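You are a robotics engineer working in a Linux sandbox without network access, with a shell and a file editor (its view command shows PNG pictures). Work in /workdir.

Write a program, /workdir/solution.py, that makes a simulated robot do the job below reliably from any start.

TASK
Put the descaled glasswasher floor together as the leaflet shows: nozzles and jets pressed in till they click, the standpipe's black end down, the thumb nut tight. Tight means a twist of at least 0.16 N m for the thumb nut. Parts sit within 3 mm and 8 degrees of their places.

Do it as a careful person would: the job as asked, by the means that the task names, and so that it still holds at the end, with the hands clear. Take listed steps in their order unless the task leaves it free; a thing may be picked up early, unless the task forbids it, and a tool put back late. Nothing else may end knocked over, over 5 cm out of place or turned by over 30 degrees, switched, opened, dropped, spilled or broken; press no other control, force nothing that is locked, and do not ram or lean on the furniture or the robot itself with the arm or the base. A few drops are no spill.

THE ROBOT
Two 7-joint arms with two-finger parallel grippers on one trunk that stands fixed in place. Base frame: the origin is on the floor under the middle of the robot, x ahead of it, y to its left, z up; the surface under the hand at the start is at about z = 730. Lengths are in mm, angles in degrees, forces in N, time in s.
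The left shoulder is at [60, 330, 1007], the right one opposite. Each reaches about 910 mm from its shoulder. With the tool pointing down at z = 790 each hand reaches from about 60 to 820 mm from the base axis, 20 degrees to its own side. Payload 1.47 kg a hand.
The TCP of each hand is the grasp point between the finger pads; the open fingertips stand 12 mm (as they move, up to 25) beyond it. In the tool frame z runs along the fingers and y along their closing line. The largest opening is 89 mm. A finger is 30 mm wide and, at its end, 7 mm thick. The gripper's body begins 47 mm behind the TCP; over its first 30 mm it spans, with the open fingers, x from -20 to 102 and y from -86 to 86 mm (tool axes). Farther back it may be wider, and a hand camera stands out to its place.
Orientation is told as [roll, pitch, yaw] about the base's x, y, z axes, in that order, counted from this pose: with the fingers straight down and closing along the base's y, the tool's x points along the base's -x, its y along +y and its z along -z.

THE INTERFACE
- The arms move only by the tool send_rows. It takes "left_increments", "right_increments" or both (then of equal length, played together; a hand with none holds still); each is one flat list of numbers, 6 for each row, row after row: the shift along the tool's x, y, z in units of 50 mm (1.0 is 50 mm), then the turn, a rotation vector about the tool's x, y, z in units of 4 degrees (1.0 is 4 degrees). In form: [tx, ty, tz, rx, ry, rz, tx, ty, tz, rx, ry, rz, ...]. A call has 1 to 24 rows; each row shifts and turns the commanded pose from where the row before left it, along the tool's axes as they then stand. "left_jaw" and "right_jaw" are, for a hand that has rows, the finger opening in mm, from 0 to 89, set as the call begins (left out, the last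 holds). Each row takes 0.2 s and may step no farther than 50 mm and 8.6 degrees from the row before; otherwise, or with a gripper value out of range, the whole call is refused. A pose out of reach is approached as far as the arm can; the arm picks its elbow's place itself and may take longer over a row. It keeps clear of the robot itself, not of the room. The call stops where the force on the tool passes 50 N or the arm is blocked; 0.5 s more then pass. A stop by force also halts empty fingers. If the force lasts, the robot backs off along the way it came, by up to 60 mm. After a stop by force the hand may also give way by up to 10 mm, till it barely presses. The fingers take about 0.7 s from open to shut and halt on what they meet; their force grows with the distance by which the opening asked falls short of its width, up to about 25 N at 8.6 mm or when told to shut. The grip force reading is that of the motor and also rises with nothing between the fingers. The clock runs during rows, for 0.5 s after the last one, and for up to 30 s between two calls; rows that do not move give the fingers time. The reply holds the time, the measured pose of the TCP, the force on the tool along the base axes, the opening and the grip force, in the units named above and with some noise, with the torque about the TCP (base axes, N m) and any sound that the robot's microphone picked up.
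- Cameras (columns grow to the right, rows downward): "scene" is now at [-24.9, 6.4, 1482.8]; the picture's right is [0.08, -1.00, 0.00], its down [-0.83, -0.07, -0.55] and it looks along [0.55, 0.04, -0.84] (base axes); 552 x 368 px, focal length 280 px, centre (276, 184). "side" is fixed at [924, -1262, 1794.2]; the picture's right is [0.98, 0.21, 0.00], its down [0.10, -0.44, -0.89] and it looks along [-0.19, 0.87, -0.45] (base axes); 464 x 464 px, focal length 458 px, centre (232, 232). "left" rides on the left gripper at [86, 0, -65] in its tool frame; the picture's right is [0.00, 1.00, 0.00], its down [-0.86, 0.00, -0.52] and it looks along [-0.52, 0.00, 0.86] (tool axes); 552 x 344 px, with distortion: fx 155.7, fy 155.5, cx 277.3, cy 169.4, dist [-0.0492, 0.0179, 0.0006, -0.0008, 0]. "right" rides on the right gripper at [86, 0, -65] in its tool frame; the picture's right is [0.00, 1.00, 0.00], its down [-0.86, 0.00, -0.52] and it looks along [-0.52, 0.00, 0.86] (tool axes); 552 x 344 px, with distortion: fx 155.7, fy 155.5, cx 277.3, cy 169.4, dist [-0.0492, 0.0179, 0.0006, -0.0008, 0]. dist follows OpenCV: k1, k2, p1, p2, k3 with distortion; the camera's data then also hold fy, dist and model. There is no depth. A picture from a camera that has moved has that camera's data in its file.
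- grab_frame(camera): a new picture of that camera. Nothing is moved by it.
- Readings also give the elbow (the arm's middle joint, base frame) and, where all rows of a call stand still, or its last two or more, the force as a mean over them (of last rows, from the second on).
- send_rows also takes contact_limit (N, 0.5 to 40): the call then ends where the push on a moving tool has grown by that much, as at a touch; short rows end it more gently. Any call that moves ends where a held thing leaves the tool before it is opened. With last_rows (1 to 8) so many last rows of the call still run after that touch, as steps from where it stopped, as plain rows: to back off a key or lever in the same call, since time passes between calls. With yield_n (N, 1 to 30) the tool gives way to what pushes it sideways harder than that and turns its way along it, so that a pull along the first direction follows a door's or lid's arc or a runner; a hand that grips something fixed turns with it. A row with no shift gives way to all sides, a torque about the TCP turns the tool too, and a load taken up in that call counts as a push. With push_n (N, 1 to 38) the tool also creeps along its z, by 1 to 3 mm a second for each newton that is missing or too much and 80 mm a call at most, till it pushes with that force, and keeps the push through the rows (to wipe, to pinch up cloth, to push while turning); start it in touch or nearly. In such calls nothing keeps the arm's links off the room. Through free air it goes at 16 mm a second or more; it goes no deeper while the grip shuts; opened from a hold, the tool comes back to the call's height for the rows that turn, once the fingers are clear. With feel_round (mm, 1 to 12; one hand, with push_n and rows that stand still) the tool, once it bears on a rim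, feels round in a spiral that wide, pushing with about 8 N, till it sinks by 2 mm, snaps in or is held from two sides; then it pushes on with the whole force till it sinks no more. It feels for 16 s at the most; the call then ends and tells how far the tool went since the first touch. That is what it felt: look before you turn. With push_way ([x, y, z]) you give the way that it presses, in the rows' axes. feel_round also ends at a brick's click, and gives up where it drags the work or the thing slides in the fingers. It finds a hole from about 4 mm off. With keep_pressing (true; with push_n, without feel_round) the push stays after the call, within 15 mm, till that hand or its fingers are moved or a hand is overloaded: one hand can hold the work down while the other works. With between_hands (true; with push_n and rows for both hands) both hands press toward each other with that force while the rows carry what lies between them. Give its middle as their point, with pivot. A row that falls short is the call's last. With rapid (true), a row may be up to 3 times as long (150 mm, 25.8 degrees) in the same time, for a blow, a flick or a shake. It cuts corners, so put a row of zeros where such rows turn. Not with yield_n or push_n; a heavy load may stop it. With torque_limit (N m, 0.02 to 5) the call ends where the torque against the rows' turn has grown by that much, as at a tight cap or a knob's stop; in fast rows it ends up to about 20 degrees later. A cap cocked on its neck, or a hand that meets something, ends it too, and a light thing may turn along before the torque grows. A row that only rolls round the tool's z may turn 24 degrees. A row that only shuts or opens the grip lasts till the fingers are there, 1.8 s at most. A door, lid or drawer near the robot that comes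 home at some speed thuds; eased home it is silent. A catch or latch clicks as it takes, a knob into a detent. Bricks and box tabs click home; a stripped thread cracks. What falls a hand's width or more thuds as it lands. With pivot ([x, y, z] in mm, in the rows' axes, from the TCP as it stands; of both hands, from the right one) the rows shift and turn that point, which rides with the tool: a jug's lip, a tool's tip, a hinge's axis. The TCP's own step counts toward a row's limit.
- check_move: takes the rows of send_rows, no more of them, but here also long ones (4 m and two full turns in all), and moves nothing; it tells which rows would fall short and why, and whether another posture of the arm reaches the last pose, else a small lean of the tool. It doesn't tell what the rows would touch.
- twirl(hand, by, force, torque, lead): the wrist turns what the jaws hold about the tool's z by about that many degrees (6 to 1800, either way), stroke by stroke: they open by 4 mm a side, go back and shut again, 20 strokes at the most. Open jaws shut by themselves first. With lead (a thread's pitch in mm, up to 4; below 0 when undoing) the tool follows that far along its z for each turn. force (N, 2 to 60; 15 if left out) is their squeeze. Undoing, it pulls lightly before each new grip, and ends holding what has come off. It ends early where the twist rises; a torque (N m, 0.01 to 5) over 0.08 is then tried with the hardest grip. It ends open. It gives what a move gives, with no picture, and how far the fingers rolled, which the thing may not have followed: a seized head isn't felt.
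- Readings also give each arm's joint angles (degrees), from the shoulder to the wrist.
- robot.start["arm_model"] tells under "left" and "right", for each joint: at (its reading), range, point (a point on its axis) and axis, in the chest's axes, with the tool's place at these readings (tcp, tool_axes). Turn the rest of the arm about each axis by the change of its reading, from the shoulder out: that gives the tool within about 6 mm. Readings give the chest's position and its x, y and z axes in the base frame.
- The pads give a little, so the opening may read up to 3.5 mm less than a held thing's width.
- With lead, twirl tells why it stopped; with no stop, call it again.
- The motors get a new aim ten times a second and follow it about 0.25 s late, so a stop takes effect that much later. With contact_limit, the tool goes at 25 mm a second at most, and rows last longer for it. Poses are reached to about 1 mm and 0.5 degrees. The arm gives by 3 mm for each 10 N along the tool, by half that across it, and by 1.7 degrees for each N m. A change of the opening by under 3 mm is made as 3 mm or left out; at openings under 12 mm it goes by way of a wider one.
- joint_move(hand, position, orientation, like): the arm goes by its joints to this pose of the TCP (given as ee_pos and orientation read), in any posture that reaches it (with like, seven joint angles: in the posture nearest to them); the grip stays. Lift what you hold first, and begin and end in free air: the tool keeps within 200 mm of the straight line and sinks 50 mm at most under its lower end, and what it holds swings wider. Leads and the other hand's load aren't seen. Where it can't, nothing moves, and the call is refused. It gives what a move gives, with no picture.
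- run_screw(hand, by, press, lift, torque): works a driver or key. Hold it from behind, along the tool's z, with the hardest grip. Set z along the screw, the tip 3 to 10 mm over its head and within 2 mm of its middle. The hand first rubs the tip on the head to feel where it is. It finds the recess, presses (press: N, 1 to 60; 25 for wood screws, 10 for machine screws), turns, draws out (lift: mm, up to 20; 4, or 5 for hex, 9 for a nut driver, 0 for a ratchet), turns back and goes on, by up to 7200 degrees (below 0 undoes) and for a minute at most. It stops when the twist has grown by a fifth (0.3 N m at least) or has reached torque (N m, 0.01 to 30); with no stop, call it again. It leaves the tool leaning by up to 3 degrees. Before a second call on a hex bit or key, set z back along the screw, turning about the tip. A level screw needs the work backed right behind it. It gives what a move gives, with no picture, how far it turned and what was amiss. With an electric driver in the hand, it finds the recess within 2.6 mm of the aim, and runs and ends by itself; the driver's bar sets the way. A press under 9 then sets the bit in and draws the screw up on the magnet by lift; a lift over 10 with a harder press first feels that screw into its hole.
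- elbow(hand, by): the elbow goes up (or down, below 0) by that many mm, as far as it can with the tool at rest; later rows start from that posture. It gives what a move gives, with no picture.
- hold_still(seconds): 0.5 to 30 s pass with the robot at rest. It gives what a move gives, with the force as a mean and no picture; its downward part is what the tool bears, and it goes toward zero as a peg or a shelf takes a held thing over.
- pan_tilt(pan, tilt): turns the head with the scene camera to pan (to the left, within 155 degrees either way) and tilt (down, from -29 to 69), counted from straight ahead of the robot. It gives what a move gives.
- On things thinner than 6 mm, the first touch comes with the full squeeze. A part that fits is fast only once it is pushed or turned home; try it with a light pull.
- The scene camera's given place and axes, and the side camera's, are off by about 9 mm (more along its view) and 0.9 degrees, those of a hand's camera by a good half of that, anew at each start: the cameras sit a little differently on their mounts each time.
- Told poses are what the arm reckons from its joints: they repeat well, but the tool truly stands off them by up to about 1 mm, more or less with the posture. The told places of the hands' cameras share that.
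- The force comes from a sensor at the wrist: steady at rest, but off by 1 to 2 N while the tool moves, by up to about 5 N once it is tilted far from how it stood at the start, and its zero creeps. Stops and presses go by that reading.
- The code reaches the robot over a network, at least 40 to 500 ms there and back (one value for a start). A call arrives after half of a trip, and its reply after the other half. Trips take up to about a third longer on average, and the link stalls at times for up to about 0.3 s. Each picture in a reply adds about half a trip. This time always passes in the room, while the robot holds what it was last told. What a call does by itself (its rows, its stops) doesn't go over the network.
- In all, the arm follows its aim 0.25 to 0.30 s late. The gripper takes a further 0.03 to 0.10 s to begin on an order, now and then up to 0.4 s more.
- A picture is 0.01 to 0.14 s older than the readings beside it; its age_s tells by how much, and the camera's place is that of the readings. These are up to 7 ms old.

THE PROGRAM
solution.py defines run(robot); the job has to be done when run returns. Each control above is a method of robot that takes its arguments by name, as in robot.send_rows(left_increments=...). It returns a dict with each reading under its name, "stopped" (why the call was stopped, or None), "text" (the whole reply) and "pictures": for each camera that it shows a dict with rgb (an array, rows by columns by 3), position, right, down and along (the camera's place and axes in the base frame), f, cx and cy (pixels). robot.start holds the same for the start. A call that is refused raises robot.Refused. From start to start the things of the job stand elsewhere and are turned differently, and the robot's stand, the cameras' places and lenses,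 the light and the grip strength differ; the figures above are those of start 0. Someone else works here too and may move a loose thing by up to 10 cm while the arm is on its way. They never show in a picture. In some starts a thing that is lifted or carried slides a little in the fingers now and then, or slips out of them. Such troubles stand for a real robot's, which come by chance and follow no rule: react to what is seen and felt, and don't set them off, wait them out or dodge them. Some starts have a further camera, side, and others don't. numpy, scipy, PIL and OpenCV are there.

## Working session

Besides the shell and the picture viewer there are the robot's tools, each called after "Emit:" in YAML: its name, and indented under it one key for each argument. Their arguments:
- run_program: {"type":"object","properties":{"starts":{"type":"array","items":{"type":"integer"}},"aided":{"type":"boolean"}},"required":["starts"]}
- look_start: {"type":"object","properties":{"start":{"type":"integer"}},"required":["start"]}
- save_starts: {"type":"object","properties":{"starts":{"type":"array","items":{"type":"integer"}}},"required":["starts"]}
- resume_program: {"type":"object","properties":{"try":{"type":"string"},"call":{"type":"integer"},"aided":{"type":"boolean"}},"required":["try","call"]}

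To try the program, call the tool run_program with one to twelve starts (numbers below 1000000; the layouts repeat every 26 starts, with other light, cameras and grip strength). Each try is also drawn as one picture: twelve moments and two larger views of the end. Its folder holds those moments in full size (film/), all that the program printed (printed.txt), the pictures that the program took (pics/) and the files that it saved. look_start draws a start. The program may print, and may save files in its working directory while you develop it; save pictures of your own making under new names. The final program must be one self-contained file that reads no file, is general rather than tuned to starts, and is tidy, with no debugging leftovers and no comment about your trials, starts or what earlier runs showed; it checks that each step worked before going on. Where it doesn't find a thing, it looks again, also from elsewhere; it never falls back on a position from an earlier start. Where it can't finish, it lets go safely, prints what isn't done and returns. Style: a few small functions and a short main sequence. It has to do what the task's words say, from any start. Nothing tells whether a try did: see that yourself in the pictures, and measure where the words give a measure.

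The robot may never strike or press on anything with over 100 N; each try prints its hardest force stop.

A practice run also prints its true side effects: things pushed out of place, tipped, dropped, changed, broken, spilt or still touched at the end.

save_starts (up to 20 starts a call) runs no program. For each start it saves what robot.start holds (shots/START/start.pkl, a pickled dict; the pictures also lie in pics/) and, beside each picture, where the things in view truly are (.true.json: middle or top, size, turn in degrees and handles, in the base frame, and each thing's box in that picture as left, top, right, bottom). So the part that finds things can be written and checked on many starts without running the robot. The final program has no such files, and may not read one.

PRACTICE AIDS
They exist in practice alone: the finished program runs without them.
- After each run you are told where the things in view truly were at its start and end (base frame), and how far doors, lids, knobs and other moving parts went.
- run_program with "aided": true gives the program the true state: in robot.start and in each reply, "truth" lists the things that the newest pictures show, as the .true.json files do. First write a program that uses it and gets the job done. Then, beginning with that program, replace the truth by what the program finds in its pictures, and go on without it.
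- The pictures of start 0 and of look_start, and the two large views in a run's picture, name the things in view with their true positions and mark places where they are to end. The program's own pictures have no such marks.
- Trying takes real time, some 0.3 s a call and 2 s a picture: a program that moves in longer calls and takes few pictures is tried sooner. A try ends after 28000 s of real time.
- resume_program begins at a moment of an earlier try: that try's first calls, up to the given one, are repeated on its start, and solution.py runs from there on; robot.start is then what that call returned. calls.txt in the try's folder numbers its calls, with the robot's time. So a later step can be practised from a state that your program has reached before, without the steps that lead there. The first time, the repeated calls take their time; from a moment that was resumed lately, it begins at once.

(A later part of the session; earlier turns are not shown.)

View /tmp/a.png

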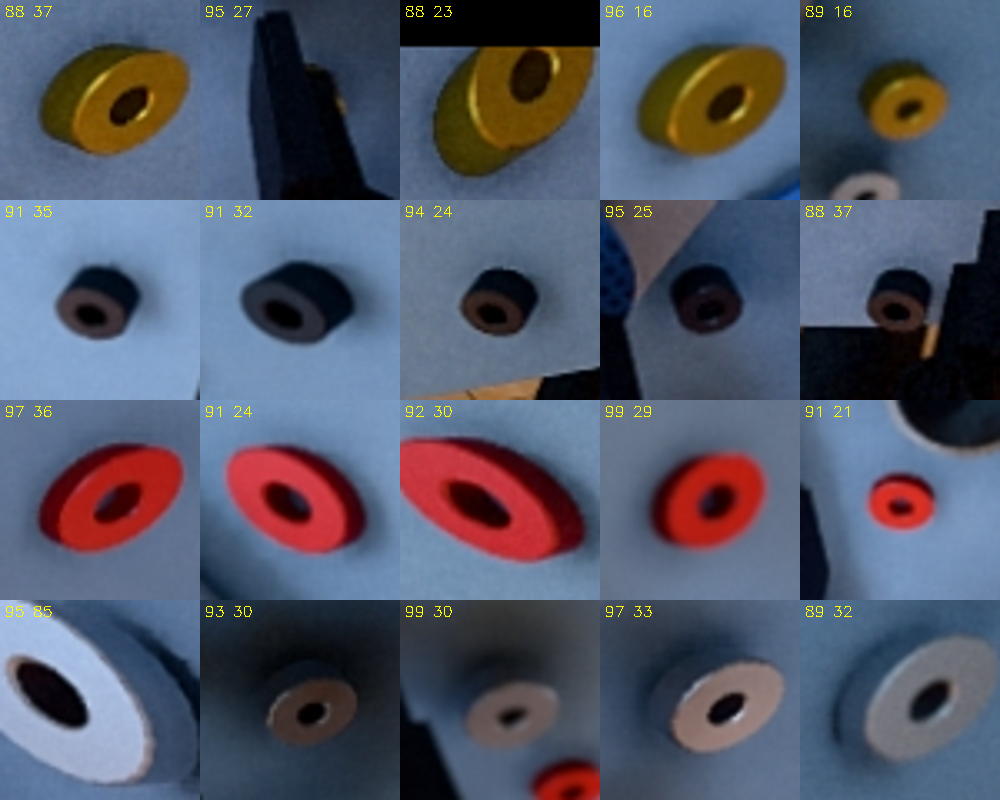

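```bash
cd /workdir/dev; wc -l s/*; cat s/1_base.py
```

```text
  183 s/1_base.py
  387 s/2_see.py
  344 s/3_move.py
  446 s/4_job.py
   31 s/9_dbg.py
 1391 total
"""Puts the glasswasher floor together in the order of the leaflet.

Lengths are in mm and angles in degrees. A part's own frame has its origin in the middle of its bottom and z up its axis.
"""
from contextlib import suppress
from itertools import product
from operator import itemgetter
from typing import NamedTuple

import cv2
import numpy as np
from scipy.optimize import least_squares
from scipy.spatial.transform import Rotation

TABLE, RACK, PLATE, SPINDLE = 730.0, 744.0, 765.0, 868.0
UP = np.array([0.0, 0.0, 1.0])
norm = np.linalg.norm
cheapest = itemgetter(0)    # options begin with their cost


class Kind(NamedTuple):
    name: str
    count: int
    profile: tuple      # (height, radius) from the bottom up
    colour: tuple       # log of red/green, blue/green and green, against the table
    seat: float         # height of its bottom when fitted
    grip: float         # the fingertips hold it this far above its bottom
    bore: float = 0
    bar: tuple = ()     # an arm's half width, thickness and holes' radius
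    holes: tuple = ()   # where these holes lie along the arm

    def width(self, height):
        return 2 * np.interp(height, *np.transpose(self.profile))


PIPE = Kind('standpipe', 1, ((0, 15), (58, 15)), (0.23, -0.18, 0.38), 737, 36, 11)
CUP = Kind('filter cup', 2, ((0, 24), (40, 24)), (0.18, -0.1, -0.1), 737, 30.5, 21)
LID = Kind('strainer lid', 2, ((0, 20), (7, 20), (7, 26), (11, 26), (11, 7), (23, 7)), (-0.5, 0.32, -0.35), 770, 13)
BUSH = Kind('bush', 1, ((0, 16), (15, 16)), (0.46, -1.35, -0.18), 785, 4, 5.5)
WASH = Kind('wash arm', 1, ((0, 22), (18, 22)), (0.15, -0.1, 0.25), 800, 4, 5.5, (15, 14, 4.45), (-115, -60, 60, 115))
NOZZLE = Kind('nozzle', 4, ((0, 3.3), (1.2, 4.4), (8, 4.4), (8, 9), (17, 9), (20, 5.4)), (1.3, 0, -1), 806, 10.3)
SPACER = Kind('spacer', 1, ((0, 13), (14, 13)), (0.18, 0.03, -1.15), 818, 3, 5.5)
RINSE = Kind('rinse arm', 1, ((0, 17), (17, 17)), (0.2, -0.15, 0.45), 832, 4, 5.5, (10, 13, 3.6), (-112, -55, 55, 112))
JET = Kind('jet', 4, ((0, 2.5), (1.2, 3.5), (8, 3.5), (8, 7), (17, 7), (20, 4.2)), (-0.68, -0.41, -0.31), 837, 10.9)
WASHER = Kind('washer', 1, ((0, 14.5), (8, 14.5)), (1.43, -0.14, -0.94), 849, 2, 5.5)
NUT = Kind('thumb nut', 1, ((0, 16), (16, 16)), (0.24, -0.16, 0.13), 857, 4, 5.2)
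KINDS = PIPE, CUP, LID, BUSH, WASH, NOZZLE, SPACER, RINSE, JET, WASHER, NUT
SMALL, CARRIER = {WASH: NOZZLE, RINSE: JET}, {NOZZLE: WASH, JET: RINSE}
CUP_HOLES, PIPE_HOLE = ((100, -85), (-100, -85)), (90, 85)


class Trouble(Exception):
    """A step that did not work."""


# ---------------------------------------------------------------- geometry

def wrap(angle, period=360):
    return (angle + period / 2) % period - period / 2


def unit(v):
    return v / norm(v, axis=-1, keepdims=True)


def way(heading):
    return np.array([np.cos(np.radians(heading)), np.sin(np.radians(heading)), 0.0])


def heading_of(v):
    return np.degrees(np.arctan2(v[1], v[0]))


def turned(vector):
    return Rotation.from_rotvec(vector, degrees=True).as_matrix()


def turn_between(axes, others):
    """The rotation vector, in the first axes, that leads to the others."""
    return Rotation.from_matrix(axes.T @ others).as_rotvec(degrees=True)


def tool_axes(heading, lean=0.0):
    """Tool pointing down with its camera toward the heading, then leaning its tip that way."""
    return turned(heading * UP) @ np.diag([1.0, -1.0, -1.0]) @ turned([0, lean, 0])


def tool_angles(axes):
    """The tool's heading, and the rotation vector that tips it from straight down."""
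    swing = np.array([axes[1, 2], -axes[0, 2], 0])
    swing *= np.degrees(np.arctan2(norm(swing), -axes[2, 2])) / (norm(swing) + 1e-12)
    return heading_of(turned(-swing) @ axes[:, 0]), swing


def fingertip(opening):
    """How far the fingertips stand beyond the TCP."""
    return np.sqrt(55 ** 2 - (opening / 2 - 9) ** 2) - 30.15


def circle(centre, radius, n=24):
    """A curve is an array of rows [point, tangent]."""
    a = np.arange(n) * 2 * np.pi / n
    out = np.column_stack([np.cos(a), np.sin(a), 0 * a])
    return np.stack([centre + radius * out, np.cross(UP, out)], 1)


def segment(a, b, step):
    a, b = np.array(a, float), np.array(b, float)
    n = int(norm(b - a) / step) + 1
    t = (np.arange(n)[:, None] + 0.5) / n
    return np.stack([a + t * (b - a), 0 * t + (b - a) / norm(b - a)], 1)


def rectangle(x, y, z, step=10):
    corners = [[-x, -y, z], [x, -y, z], [x, y, z], [-x, y, z], [-x, -y, z]]
    return np.vstack([segment(a, b, step) for a, b in zip(corners, corners[1:])])


def moved(curve, origin, frame):
    return curve @ frame.T + [origin, [0, 0, 0]]


def placed(curve, x, y, heading):
    return moved(curve, [x, y, 0], turned(heading * UP))


def outline(kind, eye, filled=()):
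    """The edges that a part shows to a point, all in its own frame. Some holes of an arm may be filled."""
    z, r = np.array(kind.profile, float).T
    curves = [circle([0, 0, h], radius, int(10 + 1.5 * radius)) for h, radius in kind.profile]
    for (a, radius), (b, above) in zip(kind.profile, kind.profile[1:]):
        if b - a > 3 and radius == above and norm(eye[:2]) > radius:
            for side in (1, -1):
                out = radius * way(heading_of(eye) + side * np.degrees(np.arccos(radius / norm(eye[:2]))))
                curves.append(segment(out + a * UP, out + b * UP, 3))
    curve = np.vstack(curves)
    rays = unit(eye - curve[:, 0])
    probes = curve[:, None, 0] + np.array([-30, -15, -8, -4, -2, -0.7, 0.7, 2, 4, 8, 15, 30])[:, None] * rays[:, None]
    hidden = (norm(probes[..., :2], axis=2) < np.interp(probes[..., 2], z, r, 0, 0) - 0.1).any(1)
    top = z[-1] * (eye[2] > 0)
    curves = [curve[~hidden & (curve[:, 0, 2] != top)], curve[curve[:, 0, 2] == top]]
    if kind.bore:
        curves.append(circle([0, 0, top], kind.bore, int(10 + 1.5 * kind.bore)))
    if kind.bar:
        half, thick, bore = kind.bar
        low = rectangle(135, half, 0)
        bar = np.vstack([rectangle(135, half, thick), low[np.sum((eye - low[:, 0]) * np.cross(low[:, 1], UP), 1) > 20]])
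        curves = curves[1:] + [bar[abs(bar[:, 0, 0]) > r[0] + 4]]
        for x in kind.holes:
            foot = np.array([x, 0, thick - 8])
            head = outline(SMALL[kind], eye - foot)[::2] + [foot, [0, 0, 0]]
            curves.append(head[head[:, 0, 2] >= thick] if x in filled else circle([x, 0, thick], bore, 14))
    return np.vstack(curves)


class Part:
    """A part at rest on a level: upright (tilt 0), lying with its top toward the heading (90) or upside down (180)."""

    def __init__(self, kind, x, y, heading=0.0, tilt=0, level=TABLE):
        self.kind, self.x, self.y, self.heading, self.tilt, self.level = kind, x, y, heading, tilt, level
        self.length, self.radius = np.max(kind.profile, 0)
        self.frame = turned(heading * UP) @ turned([0, tilt, 0])
        self.middle = np.array([x, y, level + (self.radius if tilt == 90 else self.length / 2)])
        self.origin = self.middle - self.length / 2 * self.frame[:, 2]
        self.round = tilt != 90 and not kind.bar

    def at(self, x, y, heading):
        return Part(self.kind, x, y, heading, self.tilt, self.level)

    def blocks(self):
        """Level outlines with everything of the part under them."""
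        top = 2 * self.middle[2] - self.level
        if self.tilt == 90:
            shapes = [rectangle(self.length / 2, self.radius, top, 2)]
        else:
            shapes = [circle([0, 0, top], self.radius)]
        if self.kind.bar:
            shapes.append(rectangle(135, self.kind.bar[0], self.level + self.kind.bar[1], 4))
        return [placed(shape, self.x, self.y, self.heading) for shape in shapes]


FLOOR = np.vstack([rectangle(150, 140, PLATE), circle([0, 0, PLATE], 31.8), circle([*PIPE_HOLE, PLATE], 15.3),
                   *[circle([*hole, PLATE], 24.6) for hole in CUP_HOLES]])
```

```bash
cd /workdir/dev; cat s/2_see.py
```

```text
# ---------------------------------------------------------------- pictures

# A hand's eye: the camera's shift and turn on its mount, how far bright things bloom, and the arm's offset from its readings.
SHIFT, TURN, BLOOM, OFFSET = slice(0, 3), slice(3, 6), 6, slice(7, 9)


class View:
    """A picture of a hand's camera, with the gripper masked out."""

    def __init__(self, picture, hand, opening):
        self.hand, self.opening = hand, opening
        self.rgb = cv2.GaussianBlur(picture['rgb'].astype(np.float32), (0, 0), 0.6)
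        self.focal = np.array([picture['f'], picture.get('fy', picture['f'])])
        self.middle = np.array([picture['cx'], picture['cy']])
        self.dist = picture.get('dist', np.zeros(5))
        self.told = np.array(picture['position'], float)
        self.told_axes = np.column_stack([picture[k] for k in ('right', 'down', 'along')])
        self.axes = self.told_axes @ hand.mount_axes.T
        self.mask_gripper()
        table = self.rgb[(self.free > 0) & (self.rgb[..., 2] > np.maximum(self.rgb[..., 0] + 12, self.rgb[..., 1]))]
        tones = np.log((self.rgb + 8) / ((np.median(table, 0) if len(table) else 120) + 8))
        self.tones = np.float32(tones @ [[1, 0, 0], [-1, -1, 1], [0, 1, 0]])

    def mask_gripper(self):
        self.free = np.ones(self.rgb.shape[:2], np.float32)
        self.free[-80:] = 0
        for side in (1, -1):
            for low, high, thick in ((0, 19, 7), (19, 40, 13), (40, 70, 45)):
                corners = [[x, side * (self.opening / 2 + y), fingertip(self.opening) - z]
                           for x in (-15, 15) for y in (0, thick) for z in (low, high)]
                self.hide(self.tcp() + corners @ self.axes.T)

    def hide(self, points):
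        hull = cv2.convexHull(np.round(self.pixel(points)).astype(np.int32))
        cv2.fillConvexPoly(self.free, hull, 0)
        cv2.polylines(self.free, [hull], True, 0, 4)

    def tcp(self):
        return self.told + [*self.hand.eye[OFFSET], 0] - self.axes @ self.hand.mount

    def camera(self):
        """The camera's true place and axes."""
        eye = self.hand.eye
        return self.told + [*eye[OFFSET], 0] + self.told_axes @ eye[SHIFT], self.told_axes @ turned(eye[TURN])

    def pixel(self, points):
        place, axes = self.camera()
        d = (points - place) @ axes
        depth = np.maximum(d[..., 2], 0.35 * norm(d, axis=-1))
        x, y = d[..., 0] / depth, d[..., 1] / depth
        k1, k2, p1, p2, k3 = self.dist
        r2 = x * x + y * y
        gain = 1 + r2 * (k1 + r2 * (k2 + r2 * k3)) + 2 * (p1 * y + p2 * x)
        return np.stack([x * gain + p2 * r2, y * gain + p1 * r2], -1) * self.focal + self.middle

    @staticmethod
    def read(image, pixels):
        values = cv2.remap(image, np.float32(pixels).reshape(-1, pixels.shape[-2], 2), None, cv2.INTER_LINEAR)
        return values.reshape(pixels.shape[:-1] + image.shape[2:])

    def normals(self, curve):
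        pixels = self.pixel(curve[:, 0])
        along = self.pixel(curve[:, 0] + 0.1 * curve[:, 1]) - pixels
        along /= norm(along, axis=1, keepdims=True) + 1e-9
        return pixels, along[:, ::-1] * [1, -1]

    def contrast(self, curve):
        """How much the picture changes across a curve, from 0 to 1."""
        pixels, normals = self.normals(curve)
        seen = self.read(self.free, pixels) > 0.99
        change = norm(self.read(self.rgb, pixels + normals) - self.read(self.rgb, pixels - normals), axis=1)
        return np.sum(np.minimum(change / 30, 1)[seen]) / max(seen.sum(), 0.3 * len(seen))

    def edges(self, curve, reach):
        """For each point of a curve: the nearest strong edge, its normal to the dark side and its weight (nan if hidden)."""
        pixels, normals = self.normals(curve)
        steps = np.arange(-reach - 0.75, reach + 0.8, 0.25)
        across = pixels[:, None] + steps[:, None] * normals[:, None]
        aside = normals[:, None, ::-1] * [0.7, -0.7]
        colours = sum(self.read(self.rgb, across + k * aside) for k in (-1, 0, 1)) / 3
        change, steps = colours[:, 4:] - colours[:, :-4], steps[3:-3]
        slope = norm(change, axis=2)
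        a, b, c = slope[:, :-2], slope[:, 1:-1], slope[:, 2:]
        peaks = b * ((b >= a) & (b > c)) * np.exp(-0.5 * (steps / reach) ** 2)
        best = np.arange(len(curve)), peaks.argmax(1)
        shift = steps[best[1]] + 0.125 * np.clip((a - c)[best] / np.minimum((a - 2 * b + c)[best], -1e-6), -1, 1)
        weights = np.where(self.read(self.free, across).min(1) > 0.99, np.clip((peaks[best] - 2) / 12, 0, 1), np.nan)
        darker = np.where(change[:, 1:-1][best].sum(1) < 0, 1, -1)
        return pixels + shift[:, None] * normals, darker[:, None] * normals, weights


def fit(views, model, start, slack, reaches=(3, 2, 1.5)):
    """Fits a shape to the edges seen; model(view, values) gives that view's curve as a function of the values.

    Gives the values and, for each view, the share of the curve that was found."""
    values = start = np.array(start, float)
    for reach in reaches:
        shapes = [model(view, values) for view in views]
        found = [view.edges(shape(values), reach) for view, shape in zip(views, shapes)]
        weights = np.nan_to_num(np.concatenate([weight for _, _, weight in found]))

        def misses(v):
            return [np.sum((view.pixel(shape(v)[:, 0]) - pixels) * normals, 1) + view.hand.eye[BLOOM]
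                    for view, shape, (pixels, normals, _) in zip(views, shapes, found)]

        def errors(step):
            return np.r_[weights * np.concatenate(misses(values + step)), 0.3 * (values + step - start) / slack]

        values = values + least_squares(errors, 0 * values, loss='cauchy', f_scale=0.2 * reach, max_nfev=12).x
    return values, np.array([np.nansum(weight * (abs(miss) < 0.7)) / max(np.isfinite(weight).sum(), 0.3 * len(weight))
                             for miss, (_, _, weight) in zip(misses(values), found)])


def fit_part(views, kind, pose, start, slack, reaches=(3, 1.5, 1.5), filled=(), focus=None):
    """Fits pose(values) -> (origin, frame) of a part. Blur lets small parts look a little thinner or thicker."""
    length, radius = np.max(kind.profile, 0)

    def model(view, values):
        origin, frame = pose(values[:-1])
        curve = outline(kind, frame.T @ (view.camera()[0] - origin), filled)
        if focus is not None:
            curve = np.vstack([curve] + 5 * [curve[abs(curve[:, 0, 0] - focus) < 26]])
        swell = (curve - length / 2 * UP) * [[0 if kind.bar else 1 / max(radius, 10)], [0]]
        return lambda v: moved(curve + v[-1] * swell, *pose(v[:-1]))

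    values, found = fit(views, model, [*start, -0.1], np.r_[slack, 0.5], reaches)
    return values[:-1], found


def fit_floor(views, floor, reaches=(3, 2, 1.5)):
    return fit(views, lambda view, _: lambda v: placed(FLOOR, *v), floor, np.array([3, 3, 1]), reaches)


def calibrate(views, hands, floor):
    """Fits the plate's place together with each hand's eye."""
    def model(view, _):
        def shape(v):
            view.hand.eye = v[3:].reshape(2, 9)[hands.index(view.hand)]
            return placed(FLOOR, *v[:3])
        return shape

    slack = np.r_[20, 20, 10, [3, 3, 6, 0.4, 0.4, 0.4, 0.3, 0.5, 0.5] * 2]
    fits = [fit(views, model, np.r_[floor + a * UP, np.zeros(18)], slack, np.geomspace(22, 1.3, 14)) for a in (0, 90, 180, 270)]
    values, found = max(fits, key=lambda result: result[1].sum())
    print('CAL', values, found, np.array([r[1].mean() for r in fits]))  # dbg
    if found.min() < 0.55:
        raise Trouble('the floor plate was not found')
    hands[0].eye, hands[1].eye = values[3:].reshape(2, 9)
    return values[:3]


# ---------------------------------------------------------------- the table from above

CELL = 2.0
GRID = np.stack(np.meshgrid(np.arange(200, 1060, CELL), np.arange(-750, 750, CELL), indexing='ij'), -1)


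def cells(points):
    return np.clip(np.round((points[..., :2] - GRID[0, 0]) / CELL), 0, np.array(GRID.shape[:2]) - 1).astype(np.int32)


def disc(radius):
    size = int(radius / CELL)
    return np.uint8(norm(np.mgrid[-size:size + 1, -size:size + 1], axis=0) * CELL <= radius)


def relief(blocks):
    """A map of heights."""
    heights = np.zeros(GRID.shape[:2], np.float32)
    for block in sorted(blocks, key=lambda block: block[0, 0, 2]):
        cv2.fillConvexPoly(heights, cv2.convexHull(cells(block[:, 0])[:, ::-1].copy()), block[0, 0, 2])
    return heights


def from_above(views, z):
    """The level z as all views show it together: its colours, and its edges by their doubled angle."""
    points = np.dstack([GRID, np.full(GRID.shape[:2], z)])[::4, ::4]
    total = np.zeros(GRID.shape[:2] + (6,), np.float32)
    for view in views:
        rays = unit(points - view.told)
        coarse = np.dstack([view.pixel(points), rays[..., 2] ** 4 * (rays @ view.told_axes[:, 2] > 0.4)])
        fine = view.read(np.float32(coarse), np.mgrid[:GRID.shape[1], :GRID.shape[0]].T / 4)
        weight = view.read(view.free, fine[..., :2]) * fine[..., 2]
        colours = view.read(view.tones, fine[..., :2])
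        dx, dy = np.gradient(colours * np.float32([0.8, 0.8, 1.7]), axis=(0, 1))
        edges = np.sum((dx + 1j * dy) ** 2, 2)
        edges /= abs(edges) + 0.01
        total += weight[..., None] * np.dstack([colours, edges.real, edges.imag, np.ones_like(weight)])
    colours = np.where(total[..., 5:] > 0.01, total[..., :3] / (total[..., 5:] + 1e-9), 9)
    return colours, total[..., 3:5] / (total[..., 5:] + 0.02)


def likeness(colours, colour):
    return np.exp(-0.5 * np.sum(((colours - colour) / (np.array([0.2, 0.2, 0.5]) + 0.25 * np.abs(colour))) ** 2, -1))


def gathered(image, curve, weights=1.0):
    """For each cell: the mean of the image along the curve, placed there."""
    offsets = np.round(curve[:, 0, :2] / CELL).astype(int)
    size = abs(offsets).max(0)
    stencil = np.zeros(2 * size + 1)
    np.add.at(stencil, tuple((offsets + size).T), weights / len(curve))
    return cv2.filter2D(np.float32(image), -1, stencil, borderType=cv2.BORDER_CONSTANT)


def search(level, rim, face, colour, headings=(0,)):
    """For each cell: how well a thing with that rim and coloured face shows there, and at which heading."""
    colours, edges = level
    alike = likeness(colours, colour)
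    best, angle = np.zeros((2,) + GRID.shape[:2])
    for heading in headings:
        curve = placed(rim, 0, 0, heading)
        across = -(curve[:, 1, 0] + 1j * curve[:, 1, 1]) ** 2
        score = gathered(edges[..., 0], curve, across.real) + gathered(edges[..., 1], curve, across.imag)
        score *= gathered(alike, placed(face, 0, 0, heading))
        best, angle = np.maximum(best, score), np.where(score > best, heading, angle)
    return np.array([best, angle])


def peak(scores, angles, allowed=1):
    cell = np.unravel_index((scores * allowed).argmax(), scores.shape)
    return (scores * allowed)[cell], np.r_[GRID[cell], angles[cell]]


def find_table(views):
    colours, _ = from_above(views, TABLE)
    blue = cv2.morphologyEx(np.uint8(norm(colours[..., :2], axis=2) < 0.2) * (colours[..., 2] > -1), cv2.MORPH_OPEN, disc(6))
    patches = cv2.findContours(blue, cv2.RETR_EXTERNAL, cv2.CHAIN_APPROX_SIMPLE)[0]
    patches = [patch for patch in patches if cv2.contourArea(patch) * CELL ** 2 > 150 ** 2]
    if not patches:
        raise Trouble('the table was not found')
    return cv2.fillConvexPoly(0 * blue, cv2.convexHull(np.vstack(patches)), 1)


def find_floor(views, headings):
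    colours, edges = from_above(views, PLATE)
    level = colours, cv2.GaussianBlur(edges, (0, 0), 1.5)
    return peak(*search(level, FLOOR, rectangle(130, 50, 0), (0.15, -0.1, 0.3), headings))[1]


def find_leaflet(views, free, floor):
    """The leaflet that stands behind the work, as steps that rise from the foot of its front."""
    foot, face = segment([0, -210, 0], [0, 210, 0], 4), segment([9, -210, 0], [9, 210, 0], 4)
    colours, edges = from_above(views, TABLE + 2)
    level = colours, cv2.GaussianBlur(edges, (0, 0), 1)
    behind = free * (GRID[..., 0] > floor[0])
    score, place = peak(*search(level, foot, face, (0.45, -0.35, 0.15), np.arange(-40, 40, 1.5)), behind)
    print('LEAF', place, round(score, 2))  # dbg
    if score < 0.05:
        raise Trouble('the leaflet was not found')
    steps = [rectangle(97 * (1 - k / 20), 215, TABLE + 13.3 * (k + 1), 4) for k in range(20)]
    return [placed(placed(step, 97, 0, 0), *place) for step in steps]


def find_rack(views, free):
    rim = rectangle(115, 45, RACK, 4)
    edges = np.vstack([rim] + [circle([x, y, 0], 4.5, 10) for x in (-90, -30, 30, 90) for y in (-25, 25)])
    scores = search(from_above(views, RACK), edges, rectangle(100, 10, 0), (0.08, -0.02, -0.3), range(0, 180, 2))
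    score, place = peak(*scores, free)
    print('RACK', place, round(score, 2))  # dbg
    return [placed(rim, *place)] if score > 0.15 else []


def part_scores(views, kind, tilt, level):
    length, radius = np.max(kind.profile, 0)
    if tilt:    # the standpipe on its side, which is white but for its lower third
        rim = np.vstack([rectangle(length / 2, radius, 0, 3), segment([-11, -radius, 0], [-11, radius, 0], 2)])
        return search(from_above(views, level + radius), rim, segment([-8, 0, 0], [24, 0, 0], 2), kind.colour, range(0, 360, 6))
    if kind.bar:
        rim = np.vstack([rectangle(135, kind.bar[0], 0, 5), circle([0, 0, 0], radius), circle([0, 0, 0], kind.bore, 12)])
        face = rectangle(130, kind.bar[0] - 5, 0)
        return search(from_above(views, level + kind.bar[1]), rim, face, kind.colour, np.arange(0, 180, 1.5))
    if kind in CARRIER:
        rim, face = circle([0, 0, 0], radius), circle([0, 0, 0], radius / 2)
        return search(from_above(views, level + (13 if kind is NOZZLE else 8)), rim, face, kind.colour)
    top, inner = (11, 7) if kind is LID else (length, kind.bore)
    rim = np.vstack([circle([0, 0, 0], r, int(2 * r) + 6) for r in (radius, inner)])
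    return search(from_above(views, level + top), rim, circle([0, 0, 0], (radius + inner) / 2), kind.colour)


def find_parts(views, kinds, levels, fallen, trust):
    """Finds one part for each entry of kinds, the clearest first. Kinds that fell are sought above the table, too."""
    scores = {(kind, tilt, level): part_scores(views, kind, tilt, level) * room
              for kind in set(kinds) for tilt in ((0, 90) if kind is PIPE else (0,))
              for level, room in levels.items() if level == TABLE or kind in fallen}
    scores = {key: found * (found[0] > 0.08) for key, found in scores.items()}
    kinds, parts, free = list(kinds), [], trust
    while kinds:
        sought = [key for key in scores if key[0] in kinds]
        key = max(sought, key=lambda key: peak(*scores[key], free)[0] * (2 if key[0].bar else 1))
        score, place = peak(*scores[key], free)
        if not score:
            break
        kinds.remove(key[0])
        parts.append(Part(key[0], *place, *key[1:]))
        free = free * (cv2.dilate(relief(parts[-1].blocks()), disc(6)) == 0)
        parts[-1].score = score  # dbg
    for part in parts: part.second = max(peak(*scores[key], free)[0] for key in scores if key[0] is part.kind)  # dbg
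    return parts


# ---------------------------------------------------------------- parts from close by

def shadow(view, part, corner, size):
    """The share of each pixel of a patch that a part covers."""
    rings = view.pixel(np.array([moved(circle([0, 0, h], r, 16), part.origin, part.frame)[:, 0] for h, r in part.kind.profile]))
    rings = np.round((rings - corner + 0.5) * 4 - 0.5).astype(np.int32)
    image = np.zeros((4 * size, 4 * size), np.float32)
    for a, b in zip(rings, rings[1:]):
        cv2.fillConvexPoly(image, cv2.convexHull(np.vstack([a, b])), 1)
    return cv2.GaussianBlur(cv2.resize(image, (size, size), interpolation=cv2.INTER_AREA), (0, 0), 1)


def fit_patch(view, part, size=64):
    """Fits a nozzle or jet to its coloured patch: standing, upside down and lying. Gives (misfit, part) for each way."""
    corner, channel = np.round(view.pixel(part.middle)).astype(int) - size // 2, 0 if part.kind is NOZZLE else 1
    pixels = corner + np.mgrid[:size, :size].T
    rgb, free = view.read(view.rgb, pixels), view.read(view.free, pixels)
    tint = cv2.morphologyEx(rgb[..., channel] - np.delete(rgb, channel, 2).max(2), cv2.MORPH_TOPHAT, disc(28))
    full = max(np.percentile(tint[size // 3:-size // 3, size // 3:-size // 3], 93), 15)
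    seen = np.clip(2 * tint / full - 0.3, 0, 1)

    def miss(place, tilt):
        return ((shadow(view, Part(part.kind, *place, tilt, part.level), corner, size) - seen) * free).ravel()

    fits = []
    for tilt, heading in [(0, 0), (180, 0)] + [(90, a) for a in range(0, 360, 45)]:
        place = np.array([part.x, part.y, heading], float)
        for _ in range(7):
            slopes = np.column_stack([(miss(place + d, tilt) - miss(place - d, tilt)) / 2 for d in np.diag([1, 1, 8.0])])
            place -= np.linalg.solve(slopes.T @ slopes + 0.1 * np.eye(3), slopes.T @ miss(place, tilt)) * [1, 1, 8]
        fits.append((np.sum(miss(place, tilt) ** 2), Part(part.kind, *place, tilt, part.level)))
    return fits


def refine(view, part, reaches):
    """Fits a resting part to the edges. Gives it with the share of its outline that shows."""
    def pose(v):
        return part.at(*v).origin, part.at(*v).frame

    place, found = fit_part([view], part.kind, pose, [part.x, part.y, part.heading], [3, 3, 0.01 if part.round else 8], reaches)
    return part.at(*place), found[0]


def shows_bore(view, part):
    """The head of a nozzle or jet has a dark bore; its stem has none."""
    part, _ = refine(view, part, (2, 1.5))
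    middle, ring = (view.read(view.rgb.max(2), view.pixel(circle(part.origin + part.length * UP, radius, 16)[:, 0]))
                    for radius in (np.linspace(0, 1.4, 16)[:, None], part.radius / 2))
    print('  BORE', round(float(middle.min() / np.median(ring)), 2))  # dbg
    return middle.min() < 0.88 * np.median(ring)


def locate(views, part):
    """Measures how a loose part rests; the last view has to show it there."""
    if part.kind in CARRIER:
        fits = [fit_patch(view, part) for view in views]
        best = np.sum([[misfit for misfit, _ in each] for each in fits], 0).argmin()
        print('  REST', np.sum([[misfit for misfit, _ in each] for each in fits], 0).round())  # dbg
        if best < 2:
            best = 0 if shows_bore(views[0], fits[0][0][1]) else 1
        part = fits[-1][best][1]
    part, found = refine(views[-1], part, (2, 1.5) if part.kind in CARRIER else (5, 3, 1.5))
    print('  LOCATE', part.kind.name, part.tilt, np.array([part.x, part.y, part.heading]), np.array([found]), part.level)  # dbg
    if found < 0.35:
        raise Trouble(f'the {part.kind.name} is not where it was')
    return part


def measure_arm(view, arm, filled, focus=None):
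    """An arm on the spindle turns freely and may stay tipped a little."""
    def pose(v):
        frame = turned(v[2] * UP) @ turned([0, v[3], 0])
        return np.array([v[0], v[1], arm.level + 9 + 0.25 * abs(v[3])]) - 9 * frame[:, 2], frame

    curve, fits = outline(arm.kind, arm.frame.T @ (view.told - arm.origin), filled), []
    for tip in (0, -2.5, 2.5):
        start = max(([arm.x, arm.y, arm.heading + a, tip] for a in np.arange(-25, 25, 0.5)),
                    key=lambda v: view.contrast(moved(curve, *pose(v))))
        fits.append(fit_part([view], arm.kind, pose, start, [0.7, 0.7, 5, 1.5], (2, 1.5, 1.5), filled, focus))
    values, found = max(fits, key=lambda result: result[1][0] - 0.01 * abs(result[0][3]))
    print('  ARM', values, found, [(round(float(v[3]), 1), round(float(f[0]), 2)) for v, f in fits])  # dbg
    if found[0] < 0.2:
        raise Trouble(f'the {arm.kind.name} does not show on the spindle')
    return arm.at(*values[:3])
```

```bash
cd /workdir/dev; cat s/3_move.py
```

```text
# ---------------------------------------------------------------- the hands

class Hand:
    """One arm. It keeps track of the commanded pose, on which all rows build."""

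    def __init__(self, robot, side):
        self.robot, self.side, self.sign = robot, side, 1 if side == 'left' else -1
        self.shoulder = np.array([60, 330 * self.sign, 1007.0])
        self.home = np.array([400, 450 * self.sign, 1000.0])
        self.eye, self.grip, self.fallen, self.shunned = np.zeros(9), None, {}, []
        self.aim = self.home, tool_axes(0)
        self.reset_posture()
        self.read(robot.hold_still(seconds=0.5))
        picture = robot.grab_frame(camera=side)['pictures'][side]
        self.mount = self.seen_axes.T @ (picture['position'] - self.seen)
        self.mount_axes = self.seen_axes.T @ np.column_stack([picture[k] for k in ('right', 'down', 'along')])

    def read(self, reply, anew=True):
        self.reply = reply
        self.seen = np.add(reply[self.side + '_ee_pos'], [*self.eye[OFFSET], 0])
        angles = Rotation.from_euler('xyz', reply[self.side + '_orientation'], degrees=True)
        self.seen_axes = angles.as_matrix() @ np.diag([-1.0, 1.0, -1.0])
        self.force = np.array(reply[self.side + '_contact_force'], float)
        self.opening, self.joints = reply[self.side + '_opening'], reply[self.side + '_joint angles']
        if anew:
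            self.at, self.axes, self.count = self.seen, self.seen_axes, 1
        elif norm(self.force) < 1.5:
            self.count = min(self.count + 1, 8)
            self.at = self.at + (self.seen - self.at) / self.count
            self.axes = self.axes @ turned(turn_between(self.axes, self.seen_axes) / self.count)
        trace(self)  # dbg

    def reset_posture(self):
        with suppress(self.robot.Refused):
            self.read(self.robot.joint_move(hand=self.side, position=self.home.tolist(), orientation=[0, 0, 180],
                                            like=[-19, -22, 0, 133, 0, 68, -19]))

    def look(self):
        self.follow([(self.at, self.axes)] * 2)
        view = View(self.robot.grab_frame(camera=self.side)['pictures'][self.side], self, self.opening)
        keep(view)  # dbg
        return view

    def follow(self, poses, jaw=None, **options):
        """Plays a list of (place, axes) as rows. Gives False where a touch that was asked for ended them."""
        self.aim = poses[-1]
        if jaw is not None:
            options[self.side + '_jaw'] = float(np.clip(jaw, 0, 89))
        for first in range(0, len(poses), 24):
            rows = []
            for at, axes in poses[first:first + 24]:
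                rows += [*self.axes.T @ (at - self.at) / 50, *turn_between(self.axes, axes) / 4]
                self.at, self.axes = at, axes
            reply = self.robot.send_rows(**{self.side + '_increments': [float(x) for x in rows]}, **options)
            ended = reply['stopped'] or ('out of reach' in reply['text'] and 'out of reach')
            self.read(reply, anew=ended or 'push_n' in options)
            if self.grip and self.opening < self.grip.width - 4.5:
                kind = self.grip.kind
                self.fallen[kind], self.grip = self.grip.where(), None
                raise Trouble(f'the {kind.name} slipped out of the fingers')
            if ended and not {'contact_limit', 'push_n'} & set(options):
                raise Trouble(ended)
            if ended:
                return False
        return True

    def path(self, at, axes, step=45, start=None, longer=0):
        """A straight way, turning so that the camera never passes between the hand and the shoulder."""
        ends = []
        for place, (heading, swing) in ((self.at if start is None else start, tool_angles(self.axes)), (at, tool_angles(axes))):
            azimuth = heading_of(place - self.shoulder)
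            ends.append(np.r_[place, azimuth + wrap(heading - azimuth), swing])
        change = ends[1] - ends[0]
        n = int(max((norm(change[:3]) + longer) / step, norm(change[3:]) / 7)) + 1
        return [(q[:3], turned(q[4:]) @ tool_axes(q[3])) for q in np.linspace(*ends, n + 1)[1:]]

    def go(self, at, axes=None, step=45, **options):
        return self.follow(self.path(np.array(at, float), self.axes if axes is None else axes, step), **options)

    def jaw(self, opening):
        self.follow([(self.at, self.axes)] * 2, jaw=opening)

    def release(self, gap=12):
        self.grip = None
        self.jaw(self.opening + gap)

    def strain(self, at, axes):
        """What poses cost the arm; no end of it where they are out of reach."""
        tool = axes[..., 2]
        flange = at - 247 * tool - self.shoulder
        wrist = flange - 76 * unit(flange - np.vecdot(flange, tool)[..., None] * tool)
        stretch, outward = norm(wrist, axis=-1), unit(wrist * [1, 1, 0])
        dip = 13 + np.degrees(np.arccos(np.minimum(stretch / 702 + 49 / stretch, 1)) - np.arcsin(wrist[..., 2] / stretch))
        bend = 90 - dip - 60 * np.vecdot(tool, outward) + 30 * abs(np.vecdot(tool, np.cross(UP, outward)))
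        twist = abs(wrap(heading_of(axes[..., 0].T) - heading_of(flange.T)))
        beyond = (stretch - 600) / 20, (300 - stretch) / 70, (20 - bend) / 6, (-self.sign * at[..., 1] - 100) / 120, twist / 110
        cost = np.sum(np.maximum(beyond, 0) ** 2, 0)
        for place, frame in self.shunned:
            cost = cost + 12 * ((norm(at - place, axis=-1) < 25) & (np.sum(axes * frame, (-2, -1)) > 2.95))
        return np.where((stretch > 644) | (stretch < 150) | (twist > 155), np.inf, cost)

    def within_reach(self, at, axes):
        """The place, drawn toward the shoulder as far as it takes to reach it."""
        places = at - np.arange(0, 60, 2)[:, None] * way(heading_of(at - self.shoulder))
        return places[np.isfinite(self.strain(places, np.array(30 * [axes]))).argmax()]


def gripper_points(opening):
    """Points all over the gripper's underside, in the tool's frame."""
    fingers = [[x, side * (opening / 2 + y), fingertip(opening) - z] for side in (1, -1) for x in (-15, -7.5, 0, 7.5, 15)
               for y, z in ((0, 0), (7, 0), (12, 8), (13, 19), (14, 35), (20, 42), (27, 48), (35, 54), (42, 58))]
    palm = [[x, y, -47] for x in range(-20, 103, 10) for y in range(-40, 41, 10) if x <= 20 or abs(y) <= 30]
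    wrist = [circle([0, 0, -z], radius, 30)[:, 0] for z, radius in ((75, 50), (110, 55), (150, 65), (200, 90), (247, 125))]
    return np.vstack([fingers, palm, *wrist])


class Room:
    """The heights of all that is in the way, with several margins."""

    def __init__(self, blocks):
        heights = np.maximum(relief(blocks), TABLE - 20)
        self.maps = np.array([cv2.dilate(heights, disc(margin)) + margin / 2 for margin in (2, 4, 8, 14)])

    def crowding(self, points):
        i, j = np.moveaxis(cells(points), -1, 0)
        return np.tensordot([20, 2, 0.6, 0.2], np.sqrt((points[..., 2] < self.maps[:, i, j]).sum(-1)), 1)

    def cost(self, hand, at, axes, points):
        return hand.strain(at, axes) + self.crowding(at[..., None, :] + points @ np.swapaxes(axes, -1, -2))


class Grip:
    """How a part sits in a hand. The pads close on the vertical through a point, their lowest corner level with it."""

    def __init__(self, hand, part, point, width, heading, lean, aside=0):
        self.hand, self.kind, self.tilt, self.width, self.lean = hand, part.kind, part.tilt, width, lean
        axes = tool_axes(heading, lean)
        toward_corner = max(lean / 3, min(lean, 10) * (part.kind in CARRIER))
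        at = point + (15 - toward_corner) * np.sin(np.radians(lean)) * UP - axes @ [aside - toward_corner, 0, fingertip(width)]
        self.origin, self.frame = axes.T @ (part.origin - at), axes.T @ part.frame

    @classmethod
    def upright(cls, hand, kind, lean):
        part = Part(kind, 0, 0)
        return cls(hand, part, part.origin + kind.grip * UP, kind.width(kind.grip + 1), 0, lean)

    def pose(self, origin, frame):
        """The tool's pose that puts the part there."""
        axes = frame @ self.frame.T
        return origin - axes @ self.origin, axes

    def cost(self, room, origin, frame, top, gap=12):
        """The cost of holding the part there, and of bringing its bottom down from the height top."""
        at, axes = self.pose(origin, frame)
        above = at + (top - origin[2]) * UP
        return room.cost(self.hand, at, axes, gripper_points(self.width + gap)) + self.hand.strain(above, axes)

    def points(self):
        part = Part(self.kind, 0, 0, level=0)
        rims = np.vstack(part.blocks())[:, 0]
        return self.origin + np.vstack([rims, rims * [1, 1, 0], [[0, 0, 0]]]) @ self.frame.T

    def where(self):
        return self.hand.seen + self.hand.seen_axes @ self.origin

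    def go(self, origin, frame, **options):
        return self.hand.go(*self.pose(origin, frame), **options)

    def measure(self):
        """Looks where the part sits between the pads. Gives the view, with the part masked out."""
        view = self.hand.look()

        def pose(v):
            return view.tcp() + view.axes @ (self.origin + self.frame[:, :2] @ v), view.axes @ self.frame

        shift, _ = fit_part([view], self.kind, pose, [0, 0], [5, 1])
        print('  HELD', self.kind.name, shift, _)  # dbg
        self.origin = self.origin + self.frame[:, :2] @ shift
        view.hide(view.tcp() + self.points() @ view.axes.T)
        return view


# ---------------------------------------------------------------- the workplace

class Bench:
    """What is known of the table and all on it."""

    def __init__(self, robot):
        self.left, self.right = self.hands = [Hand(robot, side) for side in ('left', 'right')]
        self.floor = self.table = None
        self.calibrated, self.rounds, self.trust = False, 0, np.float32(GRID[..., 0] < 970)
        self.others, self.loose, self.fitted, self.angles = [], [], [], {}

    def site(self, kind, spot=(0, 0)):
        """A part in its place: spot is given on the plate or, for nozzles and jets, on their arm."""
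        heading = self.angles.get(CARRIER.get(kind, kind), self.floor[2])
        x, y, _ = self.floor + turned(heading * UP) @ [*spot, 0]
        return Part(kind, x, y, heading, level=kind.seat)

    def open_spots(self, kind):
        spots = {PIPE: [PIPE_HOLE], CUP: CUP_HOLES, LID: CUP_HOLES}.get(kind, [(0, 0)])
        if kind in CARRIER:
            spots = [(x, 0) for x in CARRIER[kind].holes]
        return [spot for spot in spots if (kind, spot) not in self.fitted]

    def missing(self):
        return [kind for kind in KINDS for _ in self.open_spots(kind)]

    def fallen(self):
        """Where parts that are still missing have left the fingers."""
        return {kind: place for hand in self.hands for kind, place in hand.fallen.items() if self.open_spots(kind)}

    def spindle(self):
        return np.r_[self.floor[:2], SPINDLE]

    def floor_blocks(self, without=()):
        if self.floor is None:
            return []
        shapes = rectangle(150, 140, PLATE, 4), circle([0, 0, 785], 30), circle([0, 0, SPINDLE], 5)
        parts = [self.site(*entry) for entry in self.fitted if entry[0] not in without]
        return [placed(shape, *self.floor) for shape in shapes] + [block for part in parts for block in part.blocks()]

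    def blocks(self, without=()):
        loose = [block for part in self.loose if part not in without for block in part.blocks()]
        return self.floor_blocks(without) + self.others + loose

    def free(self, blocks, margin=0):
        return cv2.dilate(self.table, disc(10)) * (cv2.dilate(relief(blocks), disc(margin)) == 0)

    def travel(self, hand, at, axes, jaw=None, alone=True):
        """Moves a hand up, across and down, by the lowest way that is clear."""
        other = self.right if hand is self.left else self.left
        if alone:
            self.park(other)
            if hand.joints[5] < 0 and not hand.grip:    # a wrist that is bent the other way shortens the reach
                self.park(hand)
        room = Room(self.blocks())
        load = [hand.grip.points()] if hand.grip else []
        points = np.vstack([gripper_points(hand.opening), gripper_points(jaw or hand.opening), *load])
        rises = range(0, 300, 25)
        for up, down, back in sorted(product(rises, rises, (0, 80, 160)), key=lambda detour: np.dot(detour, [1, 1, 2])):
            start, end = hand.within_reach(hand.at + up * UP, hand.axes), at + down * UP
            if up and room.cost(hand, start, hand.axes, points) > 50:
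                continue
            poses = [(start, hand.axes)] + hand.path(end, axes, 45, start, 3.2 * back)
            places, frames = (np.array(x) for x in zip(*poses))
            places[:, 0] -= back * np.sin(np.linspace(0, np.pi, len(poses)))
            swept = places[:, None] + points @ np.swapaxes(frames, 1, 2)
            reached = np.isfinite(hand.strain(places[1:], frames[1:])).all()
            if reached and not room.crowding(np.linspace(swept[:-1], swept[1:], 4)).any():
                break
        else:
            raise Trouble('there is no clear way')
        print('  WAY', up, down, back)  # dbg
        if up:
            hand.follow([(hand.at + 15 * UP, hand.axes)] + hand.path(start, hand.axes, start=hand.at + 15 * UP))
        hand.follow(list(zip(places, frames))[1:], jaw=jaw)
        if down:
            hand.go(at)

    def park(self, hand):
        if norm(hand.at - hand.home) > 20:
            self.travel(hand, hand.home, tool_axes(0), alone=False)
        if (abs(hand.joints[2]) > 15 or hand.joints[5] < 0) and not hand.grip:
            hand.reset_posture()

    def look_at(self, point, distance, hands=None, turn=0):
        """Looks down at a point, the camera turned aside from the arm's direction by about that much."""
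        room, points, options = Room(self.blocks()), gripper_points(70), []
        for hand in hands or self.hands:
            azimuth = heading_of(point - hand.shoulder)
            for off, lean, slant in product(range(-135, 136, 15), (0, 15, 30, 45), (10, 20, 32)):
                axes = tool_axes(azimuth + turn + off, lean)
                at = point - axes @ (distance * turned([0, -slant, 0])[:, 2] + hand.mount)
                cost = room.cost(hand, at, axes, points) + 3 * room.crowding(at - 10 * UP + points @ axes.T)
                options.append((cost + abs(off) / 15 + abs(slant - lean - 15) / 15 + norm(at - hand.at) / 400, hand, at, axes))
        cost, hand, at, axes = min(options, key=cheapest)
        if cost > 40:
            raise Trouble('there is no place to look from')
        self.travel(hand, at, axes, jaw=70)
        return hand.look()

    def read_arm(self, view, kind, focus=None):
        filled = [spot[0] for small, spot in self.fitted if small is SMALL[kind]]
        arm = measure_arm(view, self.site(kind), filled, focus)
        self.angles[kind] = arm.heading
        return arm

    def overview(self):
        views = []
        for hand in self.hands:
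            self.park(hand)
        for hand in self.hands:
            for y, lean in ((500, 0), (410, 30), (130, 30)):
                hand.go([530 - 30 * (self.rounds % 3), hand.sign * y, 955], tool_axes(-90 * hand.sign, lean), jaw=89)
                views.append(hand.look())
            hand.go(hand.home, tool_axes(0))
        self.rounds += 1
        return views

    def meet(self):
        """Finds the plate and the leaflet roughly, then measures the plate and the cameras from close by."""
        views = self.overview()
        self.table, self.floor = find_table(views), find_floor(views, range(0, 180, 3))
        self.others = find_leaflet(views, self.free(self.floor_blocks(), 4), self.floor)
        middle = np.r_[self.floor[:2], PLATE]
        close = [self.look_at(middle + [0, aside, 0], 210 + 30 * (self.rounds % 4), [hand], turn) for hand in self.hands
                 for aside, turn in ((130, 70), (-130, 70), (-130, -70), (130, -70))]
        before, self.floor = self.floor, calibrate(close, self.hands, find_floor(close, range(0, 180, 3)))
        for hand in self.hands:
            hand.read(hand.reply)
        if norm(self.floor[:2] - before[:2]) > 15:
            views = self.overview()
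        self.take_stock(views + close)
        self.calibrated = True

    def survey(self, extra):
        """Looks the table over again, and from so many places more."""
        views = self.overview()
        floor, found = fit_floor(views, find_floor(views, self.floor[2] + np.arange(-30, 31, 3)), (4, 2, 1.5))
        print('REFLOOR', floor - self.floor, found)  # dbg
        if found.max() < 0.3:
            raise Trouble('the floor plate was not found')
        if norm(floor - self.floor) > 2:
            self.angles = {kind: angle + floor[2] - self.floor[2] for kind, angle in self.angles.items()}
            self.floor = floor
        for place in self.fallen().values():
            views += [self.look_at(np.r_[place[:2], TABLE + 20], 230, turn=turn) for turn in (70, -70)]
        for angle in np.arange(extra) * 137.5:
            views.append(self.look_at(np.r_[self.floor[:2], TABLE] + way(angle) * [150, 350, 0], 260, turn=60 * np.sin(angle)))
        self.take_stock(views)

    def take_stock(self, views):
        for view in views:
            view.mask_gripper()
        self.table = find_table(views)
        self.others = find_leaflet(views, self.free(self.floor_blocks()), self.floor)
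        self.others += find_rack(views, self.free(self.floor_blocks() + self.others))
        blocks = self.floor_blocks() + self.others
        levels = {level: cv2.erode(np.uint8(relief(blocks) == level), disc(4)) for level in (RACK, PLATE)}
        self.loose = find_parts(views, self.missing(), {TABLE: self.free(blocks), **levels}, self.fallen(), self.trust)
        stock(self)  # dbg
```

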